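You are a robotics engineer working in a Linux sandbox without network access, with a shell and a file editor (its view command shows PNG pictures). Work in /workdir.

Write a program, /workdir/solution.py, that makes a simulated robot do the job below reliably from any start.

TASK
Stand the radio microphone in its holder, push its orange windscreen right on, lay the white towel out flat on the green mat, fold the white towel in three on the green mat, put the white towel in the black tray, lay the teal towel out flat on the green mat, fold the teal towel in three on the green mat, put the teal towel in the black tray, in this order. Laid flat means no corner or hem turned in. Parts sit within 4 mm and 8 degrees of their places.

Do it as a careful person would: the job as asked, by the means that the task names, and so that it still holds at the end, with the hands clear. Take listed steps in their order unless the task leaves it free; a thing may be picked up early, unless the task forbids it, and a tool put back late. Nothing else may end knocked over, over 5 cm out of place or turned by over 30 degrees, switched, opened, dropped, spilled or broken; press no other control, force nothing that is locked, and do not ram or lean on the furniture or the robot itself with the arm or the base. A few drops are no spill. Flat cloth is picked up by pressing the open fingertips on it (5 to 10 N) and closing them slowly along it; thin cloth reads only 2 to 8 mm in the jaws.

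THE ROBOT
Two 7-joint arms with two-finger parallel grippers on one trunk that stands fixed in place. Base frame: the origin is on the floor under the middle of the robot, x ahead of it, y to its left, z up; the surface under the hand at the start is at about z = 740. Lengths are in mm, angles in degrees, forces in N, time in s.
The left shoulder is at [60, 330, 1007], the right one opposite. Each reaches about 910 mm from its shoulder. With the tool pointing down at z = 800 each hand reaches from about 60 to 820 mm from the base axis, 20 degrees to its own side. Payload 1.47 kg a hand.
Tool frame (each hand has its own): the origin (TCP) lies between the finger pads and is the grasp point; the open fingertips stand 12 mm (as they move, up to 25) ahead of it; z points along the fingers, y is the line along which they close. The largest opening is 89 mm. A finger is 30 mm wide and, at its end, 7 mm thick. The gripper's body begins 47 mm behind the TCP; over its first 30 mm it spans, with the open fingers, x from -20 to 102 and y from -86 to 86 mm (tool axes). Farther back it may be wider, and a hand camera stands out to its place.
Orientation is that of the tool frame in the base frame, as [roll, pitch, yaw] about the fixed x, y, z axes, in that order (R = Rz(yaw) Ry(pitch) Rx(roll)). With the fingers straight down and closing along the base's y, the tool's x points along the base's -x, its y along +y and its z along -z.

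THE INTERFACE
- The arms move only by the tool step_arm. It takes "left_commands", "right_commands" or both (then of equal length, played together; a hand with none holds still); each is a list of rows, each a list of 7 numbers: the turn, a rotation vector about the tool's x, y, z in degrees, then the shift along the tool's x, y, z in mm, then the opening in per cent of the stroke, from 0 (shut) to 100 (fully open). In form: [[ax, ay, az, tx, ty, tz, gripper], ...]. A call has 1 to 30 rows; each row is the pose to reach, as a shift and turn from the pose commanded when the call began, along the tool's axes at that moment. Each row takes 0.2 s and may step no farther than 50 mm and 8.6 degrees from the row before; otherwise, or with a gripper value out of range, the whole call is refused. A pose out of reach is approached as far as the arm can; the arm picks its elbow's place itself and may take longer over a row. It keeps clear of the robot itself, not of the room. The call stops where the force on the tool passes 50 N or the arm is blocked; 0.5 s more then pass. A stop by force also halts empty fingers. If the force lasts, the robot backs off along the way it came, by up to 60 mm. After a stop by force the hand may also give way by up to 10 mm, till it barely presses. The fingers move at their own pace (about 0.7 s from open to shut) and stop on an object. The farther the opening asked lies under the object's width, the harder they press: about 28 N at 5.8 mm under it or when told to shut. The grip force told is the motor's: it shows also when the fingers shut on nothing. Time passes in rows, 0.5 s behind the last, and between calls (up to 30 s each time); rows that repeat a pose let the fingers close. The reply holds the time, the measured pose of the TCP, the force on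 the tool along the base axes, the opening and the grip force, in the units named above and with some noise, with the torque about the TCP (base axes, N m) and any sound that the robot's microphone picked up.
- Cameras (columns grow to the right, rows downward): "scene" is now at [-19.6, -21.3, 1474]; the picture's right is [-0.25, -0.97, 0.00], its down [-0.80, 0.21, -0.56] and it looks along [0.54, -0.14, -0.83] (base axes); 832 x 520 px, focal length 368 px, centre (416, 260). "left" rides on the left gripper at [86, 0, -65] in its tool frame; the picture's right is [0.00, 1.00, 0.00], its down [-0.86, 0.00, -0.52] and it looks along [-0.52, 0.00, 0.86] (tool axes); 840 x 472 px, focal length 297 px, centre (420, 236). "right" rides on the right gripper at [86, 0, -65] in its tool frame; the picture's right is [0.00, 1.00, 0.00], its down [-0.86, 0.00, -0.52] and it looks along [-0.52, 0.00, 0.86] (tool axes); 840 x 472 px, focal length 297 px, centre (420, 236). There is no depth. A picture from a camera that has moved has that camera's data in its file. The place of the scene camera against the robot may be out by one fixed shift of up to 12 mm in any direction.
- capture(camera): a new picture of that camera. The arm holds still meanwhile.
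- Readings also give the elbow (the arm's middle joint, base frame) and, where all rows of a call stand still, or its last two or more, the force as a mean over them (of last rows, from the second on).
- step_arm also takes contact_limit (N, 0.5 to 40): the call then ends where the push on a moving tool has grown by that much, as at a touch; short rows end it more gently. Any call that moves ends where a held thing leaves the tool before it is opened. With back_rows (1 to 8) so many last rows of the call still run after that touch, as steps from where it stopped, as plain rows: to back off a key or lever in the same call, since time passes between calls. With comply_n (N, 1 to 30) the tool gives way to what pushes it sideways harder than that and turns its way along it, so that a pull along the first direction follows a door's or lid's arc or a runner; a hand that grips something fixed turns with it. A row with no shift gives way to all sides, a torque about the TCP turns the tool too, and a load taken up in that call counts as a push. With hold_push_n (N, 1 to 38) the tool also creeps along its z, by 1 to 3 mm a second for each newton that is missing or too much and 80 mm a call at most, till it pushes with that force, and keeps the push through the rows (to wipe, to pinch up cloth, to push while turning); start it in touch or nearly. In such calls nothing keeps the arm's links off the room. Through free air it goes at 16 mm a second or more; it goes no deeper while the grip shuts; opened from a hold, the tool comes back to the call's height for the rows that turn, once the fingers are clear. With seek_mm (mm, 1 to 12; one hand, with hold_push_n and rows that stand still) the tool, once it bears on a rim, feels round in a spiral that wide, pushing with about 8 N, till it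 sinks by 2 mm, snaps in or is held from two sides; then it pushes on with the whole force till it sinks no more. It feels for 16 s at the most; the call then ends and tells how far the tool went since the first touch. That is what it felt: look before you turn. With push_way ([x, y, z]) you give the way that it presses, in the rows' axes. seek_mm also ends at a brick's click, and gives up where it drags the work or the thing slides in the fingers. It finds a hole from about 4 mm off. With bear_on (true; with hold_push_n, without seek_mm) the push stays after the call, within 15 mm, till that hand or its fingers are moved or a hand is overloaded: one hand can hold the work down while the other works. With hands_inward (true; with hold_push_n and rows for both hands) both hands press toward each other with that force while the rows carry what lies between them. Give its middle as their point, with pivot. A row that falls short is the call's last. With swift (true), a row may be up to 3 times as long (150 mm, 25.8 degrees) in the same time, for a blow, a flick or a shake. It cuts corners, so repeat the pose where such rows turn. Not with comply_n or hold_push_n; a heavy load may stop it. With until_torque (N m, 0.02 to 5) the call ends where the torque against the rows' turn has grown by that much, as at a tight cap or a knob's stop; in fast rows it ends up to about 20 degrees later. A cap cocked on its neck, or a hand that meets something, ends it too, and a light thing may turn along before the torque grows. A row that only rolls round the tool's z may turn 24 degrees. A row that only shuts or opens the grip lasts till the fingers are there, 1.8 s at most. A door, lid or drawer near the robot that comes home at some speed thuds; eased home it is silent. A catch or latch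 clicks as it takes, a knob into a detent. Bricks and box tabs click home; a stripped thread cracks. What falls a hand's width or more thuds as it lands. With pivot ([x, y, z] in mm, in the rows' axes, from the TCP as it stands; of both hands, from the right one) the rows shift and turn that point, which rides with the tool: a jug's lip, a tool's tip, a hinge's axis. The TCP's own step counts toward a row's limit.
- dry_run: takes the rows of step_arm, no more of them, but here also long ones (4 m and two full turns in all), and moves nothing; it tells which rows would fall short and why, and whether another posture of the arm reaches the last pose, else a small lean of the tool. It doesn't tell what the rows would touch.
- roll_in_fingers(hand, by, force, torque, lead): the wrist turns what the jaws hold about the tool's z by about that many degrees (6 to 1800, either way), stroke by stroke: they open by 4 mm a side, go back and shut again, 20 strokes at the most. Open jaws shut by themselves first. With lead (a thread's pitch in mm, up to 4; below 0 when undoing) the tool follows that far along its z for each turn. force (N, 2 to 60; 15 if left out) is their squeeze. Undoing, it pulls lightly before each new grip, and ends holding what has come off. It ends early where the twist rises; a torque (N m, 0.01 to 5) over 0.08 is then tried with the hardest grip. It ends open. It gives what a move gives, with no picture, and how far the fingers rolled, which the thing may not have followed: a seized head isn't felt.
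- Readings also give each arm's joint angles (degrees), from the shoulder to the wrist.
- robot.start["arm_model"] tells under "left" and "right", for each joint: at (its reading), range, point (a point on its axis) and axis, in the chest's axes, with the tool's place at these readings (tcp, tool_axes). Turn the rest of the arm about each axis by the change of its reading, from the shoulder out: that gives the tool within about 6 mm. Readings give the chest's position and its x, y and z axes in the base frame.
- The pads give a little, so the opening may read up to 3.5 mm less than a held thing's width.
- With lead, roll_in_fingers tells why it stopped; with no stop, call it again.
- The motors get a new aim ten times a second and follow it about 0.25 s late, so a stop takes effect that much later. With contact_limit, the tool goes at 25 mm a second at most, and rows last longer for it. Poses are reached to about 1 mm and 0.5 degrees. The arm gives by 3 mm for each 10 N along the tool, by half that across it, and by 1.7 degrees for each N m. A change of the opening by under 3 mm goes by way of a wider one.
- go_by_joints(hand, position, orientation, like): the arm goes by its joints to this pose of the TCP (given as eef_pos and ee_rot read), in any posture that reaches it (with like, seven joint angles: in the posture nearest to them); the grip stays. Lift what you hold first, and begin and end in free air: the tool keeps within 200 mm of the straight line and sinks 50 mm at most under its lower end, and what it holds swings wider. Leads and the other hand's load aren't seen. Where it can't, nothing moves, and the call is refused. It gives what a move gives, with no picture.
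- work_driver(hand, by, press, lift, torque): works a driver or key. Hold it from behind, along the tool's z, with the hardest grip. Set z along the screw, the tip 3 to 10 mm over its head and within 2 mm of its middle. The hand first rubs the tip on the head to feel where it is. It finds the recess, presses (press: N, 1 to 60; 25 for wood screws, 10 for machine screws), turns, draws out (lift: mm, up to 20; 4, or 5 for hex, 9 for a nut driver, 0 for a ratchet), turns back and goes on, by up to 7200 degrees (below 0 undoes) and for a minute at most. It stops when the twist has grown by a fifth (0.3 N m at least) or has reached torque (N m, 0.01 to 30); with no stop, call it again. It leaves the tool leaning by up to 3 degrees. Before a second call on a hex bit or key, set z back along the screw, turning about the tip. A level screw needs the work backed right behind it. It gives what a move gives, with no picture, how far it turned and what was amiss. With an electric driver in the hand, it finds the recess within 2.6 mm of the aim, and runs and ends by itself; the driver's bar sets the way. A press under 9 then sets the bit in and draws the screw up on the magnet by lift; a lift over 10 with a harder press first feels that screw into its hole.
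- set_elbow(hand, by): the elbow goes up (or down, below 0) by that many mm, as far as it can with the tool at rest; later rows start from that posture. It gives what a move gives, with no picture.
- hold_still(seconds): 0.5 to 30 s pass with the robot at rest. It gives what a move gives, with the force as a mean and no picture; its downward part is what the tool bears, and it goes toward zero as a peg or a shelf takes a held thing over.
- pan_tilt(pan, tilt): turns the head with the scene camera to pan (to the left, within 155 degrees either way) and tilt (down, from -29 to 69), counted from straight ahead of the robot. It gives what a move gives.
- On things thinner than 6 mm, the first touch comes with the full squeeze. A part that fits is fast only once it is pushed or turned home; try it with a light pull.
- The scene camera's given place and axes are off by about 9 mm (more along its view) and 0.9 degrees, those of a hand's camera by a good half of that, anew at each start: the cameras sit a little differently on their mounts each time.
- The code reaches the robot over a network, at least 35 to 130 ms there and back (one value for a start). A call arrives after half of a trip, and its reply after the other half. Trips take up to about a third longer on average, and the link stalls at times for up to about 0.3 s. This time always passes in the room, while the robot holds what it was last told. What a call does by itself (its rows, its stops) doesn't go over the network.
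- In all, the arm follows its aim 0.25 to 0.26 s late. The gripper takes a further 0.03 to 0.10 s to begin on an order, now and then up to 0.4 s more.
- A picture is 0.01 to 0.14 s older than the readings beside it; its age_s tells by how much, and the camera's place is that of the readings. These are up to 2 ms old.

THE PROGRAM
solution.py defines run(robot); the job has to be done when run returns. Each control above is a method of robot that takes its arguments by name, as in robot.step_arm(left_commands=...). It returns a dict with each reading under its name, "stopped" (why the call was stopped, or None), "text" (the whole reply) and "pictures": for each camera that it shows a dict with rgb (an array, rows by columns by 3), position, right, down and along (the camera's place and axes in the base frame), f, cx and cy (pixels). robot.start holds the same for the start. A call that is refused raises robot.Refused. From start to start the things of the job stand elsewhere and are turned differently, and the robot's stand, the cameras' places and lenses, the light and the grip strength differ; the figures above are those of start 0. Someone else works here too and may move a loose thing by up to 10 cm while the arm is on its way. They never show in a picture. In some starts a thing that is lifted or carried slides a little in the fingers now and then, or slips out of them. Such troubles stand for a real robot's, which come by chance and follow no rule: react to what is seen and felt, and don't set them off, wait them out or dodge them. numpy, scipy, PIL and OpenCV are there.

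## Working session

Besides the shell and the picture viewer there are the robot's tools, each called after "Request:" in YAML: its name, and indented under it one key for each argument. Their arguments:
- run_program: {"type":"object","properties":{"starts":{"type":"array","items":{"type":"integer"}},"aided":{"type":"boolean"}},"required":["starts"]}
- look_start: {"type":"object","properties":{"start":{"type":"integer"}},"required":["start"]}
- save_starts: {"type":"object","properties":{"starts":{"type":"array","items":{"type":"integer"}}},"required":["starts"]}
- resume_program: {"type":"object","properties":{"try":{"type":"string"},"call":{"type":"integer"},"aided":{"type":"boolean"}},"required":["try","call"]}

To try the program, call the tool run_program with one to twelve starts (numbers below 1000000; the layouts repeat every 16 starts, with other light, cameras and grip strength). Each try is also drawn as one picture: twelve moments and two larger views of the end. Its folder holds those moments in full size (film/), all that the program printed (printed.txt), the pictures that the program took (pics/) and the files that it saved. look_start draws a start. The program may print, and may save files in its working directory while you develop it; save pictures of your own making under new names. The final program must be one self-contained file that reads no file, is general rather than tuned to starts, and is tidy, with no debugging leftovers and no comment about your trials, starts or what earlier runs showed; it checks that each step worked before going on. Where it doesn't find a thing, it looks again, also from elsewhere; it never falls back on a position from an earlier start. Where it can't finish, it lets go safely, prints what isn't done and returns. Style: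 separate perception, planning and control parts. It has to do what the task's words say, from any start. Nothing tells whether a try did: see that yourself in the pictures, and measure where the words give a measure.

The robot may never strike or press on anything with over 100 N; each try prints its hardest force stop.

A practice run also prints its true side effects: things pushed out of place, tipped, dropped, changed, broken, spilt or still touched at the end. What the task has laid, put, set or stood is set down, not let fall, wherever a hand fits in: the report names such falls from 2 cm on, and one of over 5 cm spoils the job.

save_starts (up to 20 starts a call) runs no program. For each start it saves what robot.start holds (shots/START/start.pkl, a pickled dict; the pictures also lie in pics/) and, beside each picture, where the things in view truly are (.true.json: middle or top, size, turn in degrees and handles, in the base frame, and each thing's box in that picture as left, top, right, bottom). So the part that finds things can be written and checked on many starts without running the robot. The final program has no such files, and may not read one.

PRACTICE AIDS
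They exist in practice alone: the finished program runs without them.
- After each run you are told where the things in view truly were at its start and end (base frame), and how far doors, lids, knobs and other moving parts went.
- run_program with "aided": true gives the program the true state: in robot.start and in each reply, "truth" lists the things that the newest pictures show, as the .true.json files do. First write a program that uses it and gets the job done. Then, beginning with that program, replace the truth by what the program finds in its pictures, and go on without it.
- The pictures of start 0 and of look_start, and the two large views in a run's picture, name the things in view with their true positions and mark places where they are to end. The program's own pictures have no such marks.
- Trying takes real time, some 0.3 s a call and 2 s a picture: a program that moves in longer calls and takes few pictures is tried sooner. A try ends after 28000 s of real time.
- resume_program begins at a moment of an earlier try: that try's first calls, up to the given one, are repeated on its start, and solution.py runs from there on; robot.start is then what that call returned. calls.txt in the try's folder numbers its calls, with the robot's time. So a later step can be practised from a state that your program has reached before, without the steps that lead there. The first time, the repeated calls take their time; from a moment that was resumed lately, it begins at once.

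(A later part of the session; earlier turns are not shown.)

```bash
cd /workdir && sed -n 1420,1880p solution.py
```

```text
    return holder.tilt < 3 and not -38 < board.margin(holder.foot) < 18 and mat.margin(holder.foot) < -15


def levelling_transfers(holder, room, mat, shoulder):
    """Sets the holder on the nearest level spot away from the mat: well on the board, or clear of it."""
    spots = Patch.around(holder.foot, 92, step=2).places().reshape(-1, 3)
    inside, distances = room.board.margin(spots), norm((spots - holder.centre)[:, :2])
    free = norm((spots[:, None] - room.places)[..., :2]).min(axis=1)
    costs = (distances ** 2 / 50 + np.maximum(70 - free, 0) + 2 * np.maximum(mat.margin(spots) + 45, 0)
             + np.where(inside > 0, 1.5 * np.maximum(32 - inside, 0), 0))
    usable = np.flatnonzero(((inside > 22) | (inside < -46)) & (free > 48) & (distances < 46))
    outward = azimuth(holder.foot - shoulder)
    for index, aside, lean in itertools.product(usable[np.argsort(costs[usable])][:30:10], (0, 20, -20, 40), (30, 45)):
        R = turn(swing(UP, holder.axis)) @ pointing_down(outward + aside, lean)
        grasp = Pose(holder.at(37), R).backed(10)
        release = placing(grasp, holder, Part(at_height(spots[index], room.ground(spots[index])), UP, HOLDER))
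        lifted = grasp.at_height(BOARD_TOP + 66)
        yield Transfer("right", 66, grasp, [lifted], [release.at_height(lifted.p[2])], release)


# ----------------------------------------------------------------------------
# Control: moving the arms
# ----------------------------------------------------------------------------

class Arms:
    """Turns poses in the base frame into the robot's calls and keeps its newest readings."""

    GIVE = np.array([0.15, 0.15, 0.3])       # mm for each newton, along the tool's axes

    def __init__(self, robot):
        self.robot = robot
        self.readings = dict(robot.start)
        self.chain = {hand: Chain(robot.start["arm_model"][hand], robot.start["chest position"],
                                  robot.start["chest axes"]) for hand in HANDS}
        self.aim = {hand: self.pose(hand) for hand in HANDS}
        self.opening = {hand: 0.0 if self.readings[hand + "_grip_force"] > 5 else self.gap(hand)
                        for hand in HANDS}

    def pose(self, hand):
        angles = Rotation.from_euler("xyz", self.readings[hand + "_ee_rot"], degrees=True)
        return Pose(np.array(self.readings[hand + "_eef_pos"], float), angles.as_matrix())

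    def joints(self, hand):
        return np.array(self.readings[hand + "_joint angles"], float)

    def gap(self, hand):
        return self.readings[hand + "_finger_gap"]

    def holds(self, hand, thickness=1.0):
        return self.opening[hand] < 1 and self.gap(hand) >= thickness

    def force(self, hand):
        return np.array(self.readings.get(hand + "_mean force", self.readings[hand + "_force"]), float)

    def bodies(self, hand):
        """The corners of convex bodies that make up the hand and the forearm."""
        elbow, wrist, flange = self.chain[hand].forward(self.joints(hand))[1][[3, 5, 6]]
        cube = box_corners(np.array([[(-40, -40, -40), (40, 40, 40)]]))[0]
        return [*self.pose(hand).to_base(box_corners(hand_boxes(self.gap(hand)))),
                np.vstack([elbow + cube, wrist + cube]), np.vstack([wrist + cube, flange + cube])]

    def call(self, control, **arguments):
        try:
            self.readings = getattr(self.robot, control)(**arguments)
        except self.robot.Refused as refusal:
            raise Trouble(f"{control} was refused: {refusal}") from refusal
        return self.readings

    def settle(self, seconds=0.5):
        """Waits, and bases the next moves of unloaded hands on where they truly are."""
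        self.call("hold_still", seconds=seconds)
        for hand in HANDS:
            if norm(self.force(hand)) < 3.5:
                self.aim[hand] = self.pose(hand)

    def route(self, hand, goals):
        return self.chain[hand].route(self.aim[hand], goals, self.joints(hand), empty=self.opening[hand] > 1)

    def _rows(self, hand, poses, widths):
        aim = self.aim[hand]
        return [np.r_[turn_vector(aim.R.T @ pose.R), aim.to_tool(pose.p), min(100, 100 * width / STROKE)].tolist()
                for pose, width in zip(poses, widths)]

    def would_meet(self, goals, openings):
        """Whether the arms would be in each other's way, going through these poses."""
        rows = {}
        for hand, path in self._paths(goals, 240.0).items():
            table = np.array(self._rows(hand, path[::-(len(path) // 30 + 1)][::-1], itertools.repeat(openings[hand])))
            for before, row in zip(table[:, :3], table[1:, :3]):
                if norm(row - before) > 180:        # keeps the turn running on beyond half a turn
                    row -= 360 * unit(row)
            rows[hand + "_commands"] = table.tolist()
        try:
            return "the other arm" in self.robot.dry_run(**rows)["text"]
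        except self.robot.Refused:
            return False

    def play(self, paths, openings=None, **options):
        """Plays one pose a row for each hand. Returns why the robot stopped, or None."""
        count = len(next(iter(paths.values())))
        widths = {hand: np.linspace(self.opening[hand], (openings or {}).get(hand, self.opening[hand]),
                                    count + 1)[1:] for hand in paths}
        for first in range(0, count, 30):
            part = slice(first, first + 30)
            rows = {hand + "_commands": self._rows(hand, path[part], widths[hand][part])
                    for hand, path in paths.items()}
            stopped = self.call("step_arm", **rows, **options)["stopped"]
            halted = bool(stopped)
            for hand, path in paths.items():
                wanted, reached = path[part][-1], self.pose(hand)
                miss, twist = norm(wanted.p - reached.p), norm(turn_vector(wanted.R.T @ reached.R))
                short = f"{hand} hand out of reach" in self.readings["text"] and (miss > 3 or twist > 1)
                if "hold_push_n" in options:
                    self.aim[hand] = reached.shifted(-reached.R @ (self.GIVE * (self.force(hand) @ reached.R)))
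                else:
                    self.aim[hand] = reached if halted or short else wanted
                if short and not stopped and (miss > 10 or twist > 5):
                    stopped = f"the {hand} hand fell short"
                self.opening[hand] = widths[hand][part][-1]
            if stopped:
                return stopped
        return None

    def glide(self, goals, openings=None, speed=210.0, **options):
        """Moves the hands together through their poses, on straight legs. Returns as `play` does."""
        return self.play(self._paths(goals, speed), openings, **options)

    def _paths(self, goals, speed):
        goals = {hand: [way] if isinstance(way, Pose) else list(way) for hand, way in goals.items()}
        legs = {}
        for hand, way in goals.items():
            route = self.route(hand, way)
            legs[hand] = list(zip([self.aim[hand]] + way, way, route[0] if route else np.zeros(len(way))))
        lengths = np.max([[self._rows_for(*leg, speed) for leg in legs[hand]] for hand in legs], axis=0) + 1e-6
        steps = np.ones(int(np.ceil(lengths.sum())))
        if speed > 50:
            steps = np.r_[0.5, steps[1:], 0.5, 0.2]
        progress = np.interp(np.cumsum(steps) / steps.sum(), np.r_[0, np.cumsum(lengths)] / lengths.sum(),
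                             np.arange(len(lengths) + 1))
        paths = {hand: [] for hand in legs}
        for hand, value in itertools.product(legs, progress):
            index = min(int(value), len(lengths) - 1)
            start, goal, extra = legs[hand][index]
            paths[hand] += between(start, goal, [value - index], extra)
        return paths

    @staticmethod
    def _rows_for(start, goal, extra_roll, speed):
        tenth = between(start, goal, [0.1], extra_roll)[0]
        return max(norm(goal.p - start.p) / (0.2 * speed), 10 * norm(turn_vector(start.R.T @ tenth.R)) / 7.6)

    def move(self, goals, openings=None, **options):
        """A move through free air; any stop is trouble."""
        stopped = self.glide(goals, openings, **options)
        if stopped:
            raise (OutOfReach if stopped.endswith("fell short") else Trouble)(stopped)

    def grip(self, openings, rows=1, **options):
        return self.play({hand: [self.aim[hand]] * rows for hand in openings}, openings, **options)

    def touch(self, hand, way, force, speed=25.0):
        """Moves by `way` at most, until the hand meets something. Tells whether it did."""
        return bool(self.glide({hand: self.aim[hand].shifted(way)}, speed=speed, contact_limit=force))

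    def by_joints(self, hand, pose):
        """Takes the arm through free air into its plain posture for this pose. Tells whether the robot found a way."""
        like = self.chain[hand].posture(pose)
        if like is None:
            return False
        angles = Rotation.from_matrix(pose.R).as_euler("xyz", degrees=True)
        try:
            self.call("go_by_joints", hand=hand, position=pose.p.tolist(), orientation=angles.tolist(),
                      like=like.tolist())
        except Trouble:
            return False
        self.aim[hand] = self.pose(hand)
        if self.readings["stopped"]:
            raise Trouble(self.readings["stopped"])
        return True

    def swing(self, hand, pose):
        """A move by the joints if it is long and high above the table, else a straight one."""
        start, shoulder = self.aim[hand], self.chain[hand].shoulder
        long = norm(pose.p - start.p) > 150 or norm(turn_vector(start.R.T @ pose.R)) > 40
        if long and min(start.p[2], pose.p[2]) > SWING_HEIGHT - 5:
            if self.by_joints(hand, pose):
                return
            outward = azimuth(pose.p - shoulder)
            self.move({hand: Pose(at_height(shoulder + 490 * heading(outward), 950), pointing_down(outward))})
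            if self.by_joints(hand, pose):
                return
        self.move({hand: pose})


# ----------------------------------------------------------------------------
# Control: looking
# ----------------------------------------------------------------------------

class Station:
    """The arms and their calibrated cameras at the table."""

    PAN = -3

    def __init__(self, robot):
        self.robot, self.arms = robot, Arms(robot)
        self.mat, self.tray, self.mounts, self.casts = None, None, {}, {}

    def look(self, camera):
        picture = self.robot.capture(camera=camera)["pictures"][camera]
        view = View(camera, picture, self.mounts.get(camera, np.zeros(6)), self.casts.get(camera, (0.0, 0.0)))
        for hand in HANDS:
            for corners in self.arms.bodies(hand):
                view.blank_out(corners)
        return view

    def look_round(self):
        self.arms.settle()
        return [self.look(camera) for camera in HANDS + ("scene",)]

    def look_from(self, hand, eye, target, camera_side=AHEAD):
        self.make_room_for(hand)
        self.arms.move({hand: look_pose(eye, target, camera_side)}, {hand: STROKE})
        self.arms.settle()
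        return self.look(hand)

    def rest(self, hand):
        pose = Pose(np.array([430.0, 330 * SIDE[hand], 1060]), pointing_down(0))
        if not self.arms.by_joints(hand, pose):
            self.arms.move({hand: pose})

    def make_room_for(self, hand):
        """Takes the other, empty hand out to its side."""
        other = OTHER[hand]
        aside = Pose(np.array([400.0, self.mat.centre[1] + 560 * SIDE[other], 1060]), self.watch_pose(other).R)
        if norm(self.arms.aim[other].p - aside.p) > 10:
            self.arms.move({other: aside}, speed=240)

    def watch_pose(self, hand):
        """A pose beside the mat from which the hand camera sees all of it."""
        outward = SIDE[hand] * LEFT
        foot = self.mat.centre + 55 * AHEAD
        return look_pose(foot + 350 * outward + 400 * UP, foot + 75 * outward, outward)

    def withdraw(self, hands=HANDS):
        """Takes empty hands straight up, then to where they watch the mat."""
        arms = self.arms
        ways = {hand: [raised(arms.aim[hand]), self.watch_pose(hand)] for hand in hands}
        for hand, way in ways.items():
            with contextlib.suppress(OutOfReach):
                way[:1] = self.reachable(hand, way[:1])
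        if any(norm(way[-1].p - arms.aim[hand].p) > 10 or arms.opening[hand] < 85 for hand, way in ways.items()):
            with contextlib.suppress(OutOfReach):
                arms.move(ways, dict.fromkeys(hands, STROKE))
        for hand, (_, pose) in ways.items():
            twisted = np.abs(arms.joints(hand) - arms.chain[hand].posture(pose)).max() > 25
            if (twisted or norm(arms.aim[hand].p - pose.p) > 10) and not arms.by_joints(hand, pose):
                arms.glide({hand: pose}, {hand: STROKE})

    def let_go_safely(self):
        """Sets whatever is still held down on the mat, and takes the hands clear."""
        arms = self.arms
        for hand in filter(arms.holds, HANDS):
            place = self.mat.centre + 130 * SIDE[hand] * LEFT
            arms.glide({hand: arms.aim[hand].shifted(level(place - arms.aim[hand].p))}, speed=100)
            arms.touch(hand, (TABLE_Z - arms.aim[hand].p[2]) * UP, force=4)
            arms.grip({hand: min(arms.gap(hand) + 25, STROKE)}, rows=3)
        self.withdraw()

    def reachable(self, hand, poses):
        """The poses, each leant as little as lets the hand go through all of them."""
        chain, start, joints, way = self.arms.chain[hand], self.arms.aim[hand], self.arms.joints(hand), []
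        for pose in poses:
            for option in leaning(pose, chain.shoulder):
                route = chain.route(start, [option], joints, empty=not way and self.arms.opening[hand] > 1)
                if route:
                    break
            else:
                raise OutOfReach(f"the {hand} hand cannot reach {np.round(pose.p)}")
            way.append(option)
            start, joints = option, route[1]
        return way

    def watch_mat(self):
        self.withdraw()
        return self.look_round()

    def _turn_head(self, pan):
        self.arms.call("pan_tilt", pan=pan, tilt=56)
        self.arms.settle()

    def _seek(self, finder, name):
        """Looks for a thing with the head: straight ahead, then to either side."""
        found = finder(self.look("scene"))
        for pan in (22, -25):
            if found is None:
                self._turn_head(pan)
                found = finder(self.look("scene"))
                self._turn_head(self.PAN)
        if found is None:
            raise Trouble(f"{name} is not in sight")
        return found

    def locate_tray(self):
        self.tray = self._seek(find_tray, "the black tray")
        return self.tray

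    def tray_is_in_place(self):
        seen = find_tray(self.look("scene"))
        return seen is not None and norm(seen.centre - self.tray.centre) < 9 and abs(seen.yaw - self.tray.yaw) < 4

    def prepare(self):
        """Finds the mat, calibrates all three cameras on it and finds the tray."""
        for hand in HANDS:
            self.rest(hand)
        self._turn_head(self.PAN)
        self.mat = self._seek(find_mat, "the green mat")
        views = [View(camera, picture) for camera, picture in self.robot.start["pictures"].items() if camera in HANDS]
        views += [self.look(hand) for hand in HANDS] + self.watch_mat()
        self.mat, self.mounts = calibrate(views, self.mat)
        self.casts = {view.camera: colour_cast(view, self.mat) for view in views[-3:]}
        self.locate_tray()


# ----------------------------------------------------------------------------
# Control: the microphone
# ----------------------------------------------------------------------------

class Handling:
    """Carries out one transfer of one part."""

    def __init__(self, station, transfer, part):
        self.station, self.arms = station, station.arms
        self.transfer, self.hand, self.part = transfer, transfer.hand, part
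        self.in_hand = None

    @property
    def aim(self):
        return self.arms.aim[self.hand]

    def _go(self, way, speed=100):
        self.arms.move({self.hand: way}, speed=speed)

    def _holds(self):
        return self.arms.holds(self.hand, thickness=20)

    def _shut(self):
        self.arms.grip({self.hand: 0.0}, rows=4)
        self.arms.settle()
        if not self._holds():
            raise Trouble("the fingers shut on nothing")

    def _grasp(self):
        arms, hand, grasp = self.arms, self.hand, self.transfer.grasp
        arms.swing(hand, self.transfer.entry)
        arms.move({hand: grasp.backed(STAND_OFF)}, {hand: self.transfer.width})
        if not is_still_there(self.part, self.station.look_round()):
            raise Trouble("the part has moved")
        self._go(grasp.backed(60))
        if arms.touch(hand, grasp.p - self.aim.p, force=6) and norm(self.aim.p - grasp.p) > 4:
            raise Trouble("the fingers met something on their way")
        self._shut()
        self.in_hand = self.part.carried(arms.pose(hand), ORIGIN)

    def _carry(self):
        self._go(self.transfer.lift)
        self.arms.swing(self.hand, self.transfer.arrival[0])

    def _lower_onto(self, pose):
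        self._go(pose.shifted(20 * UP))
        self.arms.touch(self.hand, -30 * UP, force=3, speed=10)

    def _leave(self):
        self.arms.grip({self.hand: self.transfer.width}, rows=3)
        self.arms.glide({self.hand: leaving(self.aim)}, speed=100)
        self.arms.swing(self.hand, self.station.watch_pose(self.hand))

    def _line_up(self, base, goal, height):
        """Brings the held part `height` over its `goal` on `base`, also if it has slid in the fingers."""
        eye = np.array([min(base.top[0] - 130, 640), base.top[1] + 340, base.top[2] / 2 + 620])
        self.arms.glide({"left": look_pose(eye, base.top - 90 * UP, level(eye - base.top))})
        self._go(self.transfer.arrival)
        for _ in range(4):
            views, pose = self.station.look_round(), self.arms.pose(self.hand)
            part = find_held(self.in_hand.carried(ORIGIN, pose), pose, views) if self._holds() else None
            if part is None:
                raise Trouble("the part is not in the fingers as it was taken")
            if not is_still_there(base, [view.without(part.rings()) for view in views]):
                raise Trouble("the holder has moved")
            self.in_hand = part.carried(pose, ORIGIN)
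            hover = placing(pose, part, goal).shifted(height * goal.axis)
            self._go(hover, speed=45)
            if norm(hover.p - pose.p) < 4 and angle_between(part.axis, goal.axis) < 4:
                return

    def _push_home(self, axis, distance, depth):
        """Pushes the held part `distance` along -axis; over the last `depth` it is inside its counterpart."""
        arms, hand = self.arms, self.hand
        home = self.aim.p - distance * axis
        for force in (7, 9, 11, 13):
            arms.touch(hand, -((self.aim.p - home) @ axis + 12) * axis, force, speed=12)
            short = (arms.pose(hand).p - home) @ axis
            if "snap" in arms.readings["text"] or short < 4 and (self.part.profile is MICROPHONE or force > 9):
                return
            if short > depth - 8:
                arms.grip({hand: 0.0}, rows=2, hold_push_n=8, seek_mm=5, push_way=(-axis @ self.aim.R).tolist())
            elif force > 7 or self.part.profile is WINDSCREEN:
                arms.grip({hand: arms.gap(hand) + 8}, rows=2)       # lets a jammed part right itself
                self._shut()
        if short > depth - 10:
            raise Trouble("the part does not go in")

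    def set_down(self):
        self._grasp()
        self._carry()
        self._lower_onto(self.transfer.release)
        self._leave()

    def mount(self, base, goal):
        depth = (base.top - goal.foot) @ goal.axis
        self._grasp()
        self._carry()
        self._line_up(base, goal, depth + HOVER)
        self._push_home(goal.axis, depth + HOVER, depth)
        self._leave()

    def press_on(self, goal):
        self._grasp()
        self._push_home(goal.axis, (self.part.foot - goal.foot) @ goal.axis, COVER_DEPTH)
        self._leave()

    def abandon(self):
        """Puts a part that is still held back where it was taken, and clears the hand away."""
        self.arms.settle()
        if self._holds() and self.transfer.lift:
            clear = self.aim.at_height(max(self.aim.p[2], self.transfer.arrival[-1].p[2]))
            self.arms.glide({self.hand: clear}, speed=45)
            self.arms.swing(self.hand, self.transfer.arrival[0])
            self.arms.swing(self.hand, self.transfer.lift[-1])
            self._go(self.transfer.lift[0])
            self._lower_onto(self.transfer.grasp)
        self._leave()


class Microphone:
    """Stands the microphone in its holder and pushes the windscreen on; looks again after every transfer."""

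    def __init__(self, station):
        self.station, self.arms = station, station.arms
        self.shoulders = {hand: chain.shoulder for hand, chain in self.arms.chain.items()}
        self.kit, self.levellings = None, 0

    def survey(self):
        station, earlier, self.kit = self.station, self.kit, Kit()
        table = Patch.around([570, station.mat.centre[1]], np.array([800, 1300]), step=2)
        views = station.watch_mat()
        self.kit.complete_from(views, table)
        self.kit.board = self.kit.board or earlier and earlier.board
        for hand, ahead, aside in (("right", 330, -120), ("left", 330, 200), ("right", 0, -300), ("left", 0, 350)):
            if self.kit.missing:
                target = station.mat.centre + ahead * AHEAD + aside * LEFT
                views = [station.look_from(hand, at_height([540, target[1]], 1160), target),
```

```bash
cd /workdir && sed -n 1880,2300p solution.py
```

```text
                views = [station.look_from(hand, at_height([540, target[1]], 1160), target),
                         station.look(OTHER[hand]), station.look("scene")]
                self.kit.complete_from(views, table)
                station.withdraw()
        if self.kit.missing:
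            raise Trouble("not in sight: " + ", ".join(self.kit.missing))
        return self.kit

    def _plan(self, part, transfers, others=None):
        joints = {hand: self.arms.joints(hand) for hand in HANDS}
        room = Room(part, others or self.kit.parts, self.kit.board)
        transfer = room.first_feasible(self.arms.chain, joints, transfers)
        return transfer and Handling(self.station, transfer, part)

    def _clearings(self):
        return [self.station.mat.to_base(place) for place in ((70, 40), (70, -150), (-40, 130))]

    def _plan_covering(self, microphone):
        kit = self.kit
        return self._plan(kit.windscreen, covering_transfers(kit.windscreen, microphone, self.shoulders["right"]),
                          [kit.holder, microphone])

    def _plan_windscreen_staging(self):
        windscreen = self.kit.windscreen
        return self._plan(windscreen, windscreen_staging_transfers(windscreen, self._clearings(), self.shoulders))

    def _next_for_standing(self):
        """The next transfer toward the standing microphone, and what to do with it."""
        kit, mat, shoulder = self.kit, self.station.mat, self.shoulders["right"]
        handling = None
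        if self.levellings < 3 and not stands_well(kit.holder, kit.board, mat):
            self.levellings += 1
            room = Room(kit.holder, kit.parts, kit.board)
            handling = self._plan(kit.holder, levelling_transfers(kit.holder, room, mat, shoulder))
        if not handling and mat.margin(kit.windscreen.centre) < 0 and not self._plan_covering(standing_in(kit.holder)):
            handling = self._plan_windscreen_staging()
        if handling:
            return handling, handling.set_down
        handling = self._plan(kit.microphone, standing_transfers(kit.microphone, kit.holder, shoulder))
        if handling:
            return handling, lambda: handling.mount(kit.holder, standing_in(kit.holder))
        handling = self._plan(kit.microphone, microphone_staging_transfers(kit.microphone, self._clearings()))
        if handling:
            return handling, handling.set_down
        raise OutOfReach("no hand can bring the microphone to its holder")

    def _next_for_covering(self):
        kit, goal = self.kit, seated_on(self.kit.microphone)
        if norm(kit.windscreen.foot - goal.foot) < COVER_DEPTH + 5:
            transfers = pressing_transfers(kit.windscreen, self.shoulders["right"])
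            handling = self._plan(kit.windscreen, transfers, [kit.holder])
            if handling:
                return handling, lambda: handling.press_on(goal)
        handling = self._plan_covering(kit.microphone)
        if handling:
            return handling, lambda: handling.mount(kit.microphone, goal)
        handling = self._plan_windscreen_staging()
        if handling:
            return handling, handling.set_down
        raise OutOfReach("no hand can bring the windscreen to the microphone")

    def _work_until(self, is_done):
        kit = self.kit or self.survey()
        for _ in range(9):
            if is_done(kit):
                return
            handling, action = self._next_for_covering() if kit.stands() else self._next_for_standing()
            try:
                action()
            except Trouble as trouble:
                print(f"Setting up the microphone: {trouble}; trying again.")
                with contextlib.suppress(Trouble):
                    handling.abandon()
                self.station.let_go_safely()
            kit = self.survey()
        if not is_done(kit):
            raise Trouble("too many tries")

    def stand(self):
        self._work_until(Kit.stands)

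    def cover(self):
        self._work_until(Kit.is_covered)

    def make_sure(self):
        """Looks whether all is still set up; if not, sets it up afresh."""
        self.survey()
        self.cover()

    def left_to_do(self):
        stands = bool(self.kit) and not self.kit.missing and self.kit.stands()
        steps = {"stand the microphone in its holder": stands,
                 "push its windscreen on": stands and self.kit.is_covered()}
        return [step for step, done in steps.items() if not done]


# ----------------------------------------------------------------------------
# Control: the towels
# ----------------------------------------------------------------------------

class ClothHands:
    """Pinches, stretches and releases cloth with one hand or both."""

    def __init__(self, station):
        self.station, self.arms = station, station.arms

    def plan(self, outline, pinches, onward):
        """For each hand its way to its pinch, from which it can go on through `onward(hand, pose)`."""
        station, choices = self.station, []
        for hand, pinch in pinches.items():
            apart = pinch.edge - (pinches[OTHER[hand]].edge if len(pinches) > 1 else self.arms.chain[hand].shoulder)
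            choices.append([])
            for pose in pinch.poses():
                if pinch.has_room(pose, outline, station.mat, station.tray):
                    with contextlib.suppress(OutOfReach):
                        way = station.reachable(hand, [pose.at_height(870), pose] + onward(hand, pose))
                        lean = angle_between(way[1].R[:, 2], pose.R[:, 2])
                        choices[-1].append((lean / 4 - pose.R[:, 0] @ (unit(level(apart)) + 0.4 * AHEAD), way))
        for choice in sorted(itertools.product(*choices), key=lambda choice: sum(cost for cost, _ in choice)):
            ways = {hand: way for hand, (_, way) in zip(pinches, choice)}
            if len(ways) == 1 or (min(map(hand_clearance, *ways.values())) > 32
                                  and not self.arms.would_meet(ways, {hand: pinches[hand].width for hand in ways})):
                return {hand: way[:2] for hand, way in ways.items()}
        raise OutOfReach("the hands cannot get at the towel")

    def pinch(self, pinches, ways):
        """Presses the open fingertips on the cloth and closes them slowly along it."""
        arms = self.arms
        widths = {hand: pinch.width for hand, pinch in pinches.items()}
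        arms.move({hand: way[0] for hand, way in ways.items()}, widths)
        arms.move({hand: way[1] for hand, way in ways.items()}, speed=140)
        for _ in range(4):
            arms.grip(widths, rows=2, hold_push_n=7)
            if all(arms.force(hand)[2] > 3 for hand in pinches):
                break
        arms.grip(dict.fromkeys(pinches, 0.0), rows=5, hold_push_n=7)
        self.carry({hand: [arms.aim[hand].shifted(15 * UP + 0.4 * level(arms.force(hand)))] for hand in pinches})

    def _check_hold(self, hands):
        for hand in hands:
            if not self.arms.holds(hand):
                raise Trouble(f"the {hand} hand does not hold the towel")

    def carry(self, ways, speed=210):
        self.arms.move({hand: self.station.reachable(hand, way) for hand, way in ways.items()}, speed=speed)
        self._check_hold(ways)

    def stretch(self):
        """Parts the hands until the cloth between them is taut, then eases it. Tells how far each went."""
        arms = self.arms
        start = arms.aim["left"].p
        room = (400 - norm(start - arms.aim["right"].p)) / 2
        taut = arms.glide({hand: arms.aim[hand].shifted(room * SIDE[hand] * LEFT) for hand in HANDS},
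                          speed=15, contact_limit=2.5)
        self._check_hold(HANDS)
        if taut:
            arms.move({hand: arms.aim[hand].shifted(-3 * SIDE[hand] * LEFT) for hand in HANDS})
        return (arms.aim["left"].p - start) @ LEFT

    def let_go(self, hands, width=44.0):
        """Opens the hands and backs them off; a leaning hand first makes room for its lower finger."""
        arms = self.arms
        rises = {hand: 0.4 * width * abs(arms.aim[hand].R[2, 1]) for hand in hands}
        if max(rises.values()) > 4:
            arms.glide({hand: arms.aim[hand].shifted(rises[hand] * UP) for hand in hands})
        arms.grip(dict.fromkeys(hands, width), rows=2)
        arms.glide({hand: arms.aim[hand].backed(70) for hand in hands})

    def put_down(self, place):
        """Lowers whatever cloth is still held onto `place`, and opens the hands."""
        arms = self.arms
        arms.settle()
        holding = [hand for hand in HANDS if arms.holds(hand) and arms.aim[hand].p[2] > LOW + 30]
        if len(holding) == 1:
            self.station.withdraw([OTHER[holding[0]]])
        if holding:
            shift = level(place - np.mean([arms.aim[hand].p for hand in holding], axis=0))
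            lifted = {hand: arms.aim[hand].at_height(max(arms.aim[hand].p[2], CURTAIN if norm(shift) > 250 else 0))
                      for hand in holding}
            with contextlib.suppress(Trouble):
                self.carry({hand: [pose, pose.shifted(shift), pose.shifted(shift - 90 * AHEAD).at_height(LOW + 25)]
                            for hand, pose in lifted.items()})
        shut = [hand for hand in HANDS if arms.opening[hand] < 1]
        if shut:
            self.let_go(shut)


class Towel:
    """Lays one towel out, folds it and stows it; every step ends with a look at the result."""

    TRIES, LIFTS = 6, 12
    LEAST_PROMISE = 0.2, 0.2, 0.85, np.inf       # of a lift with both hands, after so many futile ones
    CRUMPLED, FLAT, FOLDED_ONCE, FOLDED, STOWED = range(5)
    SHAPES = {FLAT: dict(least=[290, 290], most=[315, 315], slack=10),
              FOLDED_ONCE: dict(least=[187, 280], most=[216, 315], slack=17),
              FOLDED: dict(least=[86, 275], most=[120, 315], slack=17),
              STOWED: dict(least=[82, 270], most=[125, 320], slack=20)}

    def __init__(self, station, colour, slot):
        self.station, self.hands = station, ClothHands(station)
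        self.colour, self.slot = colour, slot
        self.outline, self.stage = None, self.CRUMPLED

    @property
    def mat(self):
        return self.station.mat

    @property
    def middle(self):
        """Where on the mat both hands work best."""
        return self.mat.centre + np.clip(-self.mat.centre[1], -50, 50) * LEFT

    # -- seeing ---------------------------------------------------------------

    def _find(self, views, patch):
        return Outline.find(views, self.colour, self.mat, self.station.tray, patch)

    def _survey(self):
        """Finds the towel's outline, on the mat or elsewhere on the table."""
        views = self.station.watch_mat()
        self.outline = self._find(views, Patch.around(self.mat.centre, self.mat.size + [60, 160]))
        if self.outline is None or self.mat.margin(self.outline.places).min() < -70:
            self.station.locate_tray()
            self.outline = self._look_closely(self._search(views[-1]))
        if self.outline is None:
            raise Trouble("it is not in sight")

    def _search(self, scene):
        table = Patch.around([398, self.mat.centre[1] - 60], np.array([432, 1500]), step=2)
        found = self._find([scene], table)
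        for hand in reversed(HANDS):
            if found is None:
                target = self.mat.centre + 480 * SIDE[hand] * LEFT - 30 * AHEAD
                found = self._find([self.station.look_from(hand, target + 500 * UP, target)], table)
        if found is None:
            raise Trouble("it is not in sight")
        return found.centre

    def _look_closely(self, centre):
        hand = "left" if centre[1] > 100 else "right"
        eye = np.array([max(centre[0], 380), max(centre[1], self.mat.centre[1] - 640), 1170])
        views = [self.station.look_from(hand, eye + shift, centre)
                 for shift in (np.array([80, -190 * SIDE[hand], 0]), np.zeros(3))]
        return self._find(views, Patch.around([398, centre[1]], np.array([440, 420])))

    def _looks(self, stage):
        """Whether the newest outline has the shape and the place of that stage."""
        ground, overhang = (self.station.tray, 10) if stage == self.STOWED else (self.mat, 0)
        return bool(self.outline and self.outline.is_rectangle(**self.SHAPES[stage])
                    and ground.margin(self.outline.places).min() > -overhang)

    def _is_stowed(self):
        self.station.withdraw()
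        self.outline = self._look_closely(self.station.locate_tray().centre)
        return self._looks(self.STOWED)

    # -- laying out -----------------------------------------------------------

    def _plan_lift(self, failed, futile):
        """The most promising lift that the arms can make and that has not just failed twice."""
        options = list(one_hand_options(self.outline))
        if self.mat.margin(self.outline.centre) > 40:
            options += [option for option in two_hand_options(self.outline) if option[0] > self.LEAST_PROMISE[futile]]
        for _, pinches in sorted(options, key=lambda option: -option[0]):
            if sum(norm(place - centre_of(pinches)) < 35 for place in failed) >= 2:
                continue
            for chosen in hand_choices([replace(pinch, dip=6.0 * (len(failed) % 2)) for pinch in pinches], self.mat):
                with contextlib.suppress(OutOfReach):
                    return chosen, self.hands.plan(self.outline, chosen, partial(self._laying_way, chosen))
        raise Trouble("no hand can take it")

    def _laying_way(self, pinches, hand, pose):
        if len(pinches) == 1:
            return hanging_way(hand, pose, self.mat)
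        return spreading_way(hand, pose, pinches, self.middle)

    def _lift_and_lay(self, pinches, approach):
        """Hangs the towel from one hand or stretches it between both, then draws it out over the mat."""
        if len(pinches) == 1:
            self.station.make_room_for(*pinches)
        self.hands.pinch(pinches, approach)
        ways = {hand: self._laying_way(pinches, hand, approach[hand][-1]) for hand in pinches}
        self.hands.carry({hand: way[:-2] for hand, way in ways.items()})
        parted = self.hands.stretch() if len(pinches) == 2 else 0.0
        self.hands.carry({hand: [pose.shifted(parted * SIDE[hand] * LEFT) for pose in way[-2:]]
                          for hand, way in ways.items()}, speed=155)
        self.hands.let_go(pinches)

    def _lay_flat(self):
        futile, failed, coverage = 0, [], self.outline.coverage
        for _ in range(self.LIFTS):
            pinches, approach = self._plan_lift(failed, futile)
            try:
                self._lift_and_lay(pinches, approach)
                failed.clear()
            except Trouble as trouble:
                print(f"Laying out the {self.colour} towel: {trouble}; trying again.")
                failed.append(centre_of(pinches.values()))
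                self.hands.put_down(self.middle)
            self._survey()
            if self._looks(self.FLAT):
                return True
            if failed:
                continue
            if len(pinches) == 1 or self.outline.coverage > coverage + 0.08:
                futile, coverage = 0, self.outline.coverage
            else:
                futile += 1
        return False

    # -- folding and stowing --------------------------------------------------

    def _fold_side(self, end, travel):
        """Carries the near (end -1) or the far (end 1) hem `travel` inward, over the rest."""
        box = self.outline.fitted_box()
        span = box.size[1] / 2 - CORNER_INSET
        pinches = dict(zip(HANDS, side_pinches(self.outline, box, 0, end, (span, -span))))

        def onward(hand, pose):
            return folding_way(pose, pinches[hand], travel)

        approach = self.hands.plan(self.outline, pinches, onward)
        self.hands.pinch(pinches, approach)
        self.hands.carry({hand: onward(hand, approach[hand][-1]) for hand in HANDS}, speed=100)
        self.hands.let_go(HANDS, 30.0)
        self._survey()

    def _fold_near_third(self):
        self._fold_side(-1, 2 / 3 * TOWEL_SIDE - 25)
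        return self._looks(self.FOLDED_ONCE)

    def _fold_far_third(self):
        self._fold_side(1, self.outline.fitted_box().size[0] - 6)
        return self._looks(self.FOLDED)

    def _stow(self):
        station, strip = self.station, self.outline.fitted_box()
        pinches = {hand: side_pinches(self.outline, strip, 1, SIDE[hand], [0], bite=48.0, width=54.0, dip=8.0)[0]
                   for hand in HANDS}

        def onward(hand, pose):
            return stowing_way(pose, strip, station.tray, self.slot, self.mat)

        def carry(legs):
            self.hands.carry({hand: onward(hand, taken[hand])[legs] for hand in HANDS}, speed=125)

        station.locate_tray()
        self.hands.pinch(pinches, self.hands.plan(self.outline, pinches, onward))
        taken = dict(station.arms.aim)
        carry(slice(0, 2))
        if not station.tray_is_in_place():
            carry(slice(0, 1))
            station.locate_tray()
        carry(slice(1, 3))
        self.hands.let_go(HANDS, 50.0)
        return self._is_stowed()

    def put_away(self):
        """Goes through the steps. A failed one is repeated once if the towel lies as before; else all start afresh."""
        steps = (self._lay_flat, self._fold_near_third, self._fold_far_third, self._stow)
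        failed_at = None
        for _ in range(self.TRIES):
            try:
                self._survey()
                if self.stage != self.CRUMPLED and not self._looks(self.stage):
                    self.stage = self.CRUMPLED
                while self.stage < self.STOWED:
                    if not steps[self.stage]():
                        raise Trouble("it does not lie as it should")
                    self.stage += 1
                return
            except Trouble as trouble:
                print(f"Putting away the {self.colour} towel: {trouble}.")
                self.hands.put_down(self.middle)
                self.stage, failed_at = (self.CRUMPLED, None) if self.stage == failed_at else (self.stage, self.stage)
        raise Trouble(f"too many tries with the {self.colour} towel")

    def make_sure(self):
        """Looks whether the towel still lies in the tray as it was put; if not, puts it away afresh."""
        if not self._is_stowed():
            self.stage = self.CRUMPLED
            self.put_away()

    def left_to_do(self):
        steps = {self.FLAT: "lay the {} towel out flat", self.FOLDED: "fold the {} towel in three",
                 self.STOWED: "put the {} towel in the tray"}
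        return [step.format(self.colour) for stage, step in steps.items() if stage > self.stage]


# ----------------------------------------------------------------------------
# The job
# ----------------------------------------------------------------------------

def do_job(station, microphone, white, teal):
    station.prepare()
    microphone.stand()
    microphone.cover()
    white.put_away()
    teal.put_away()
    white.make_sure()
    microphone.make_sure()


def run(robot):
    station = Station(robot)
    workers = Microphone(station), Towel(station, "white", slot=58.0), Towel(station, "teal", slot=-50.0)
    try:
        do_job(station, *workers)
    except Exception as error:      # whatever went wrong, the hands still have to let go
        print(f"Stopping: {error}.")
    if station.mat:
        with contextlib.suppress(Trouble):
            station.let_go_safely()
    undone = [step for worker in workers for step in worker.left_to_do()]
    print("Not done: " + "; ".join(undone) + "." if undone else "The job is done.")
```

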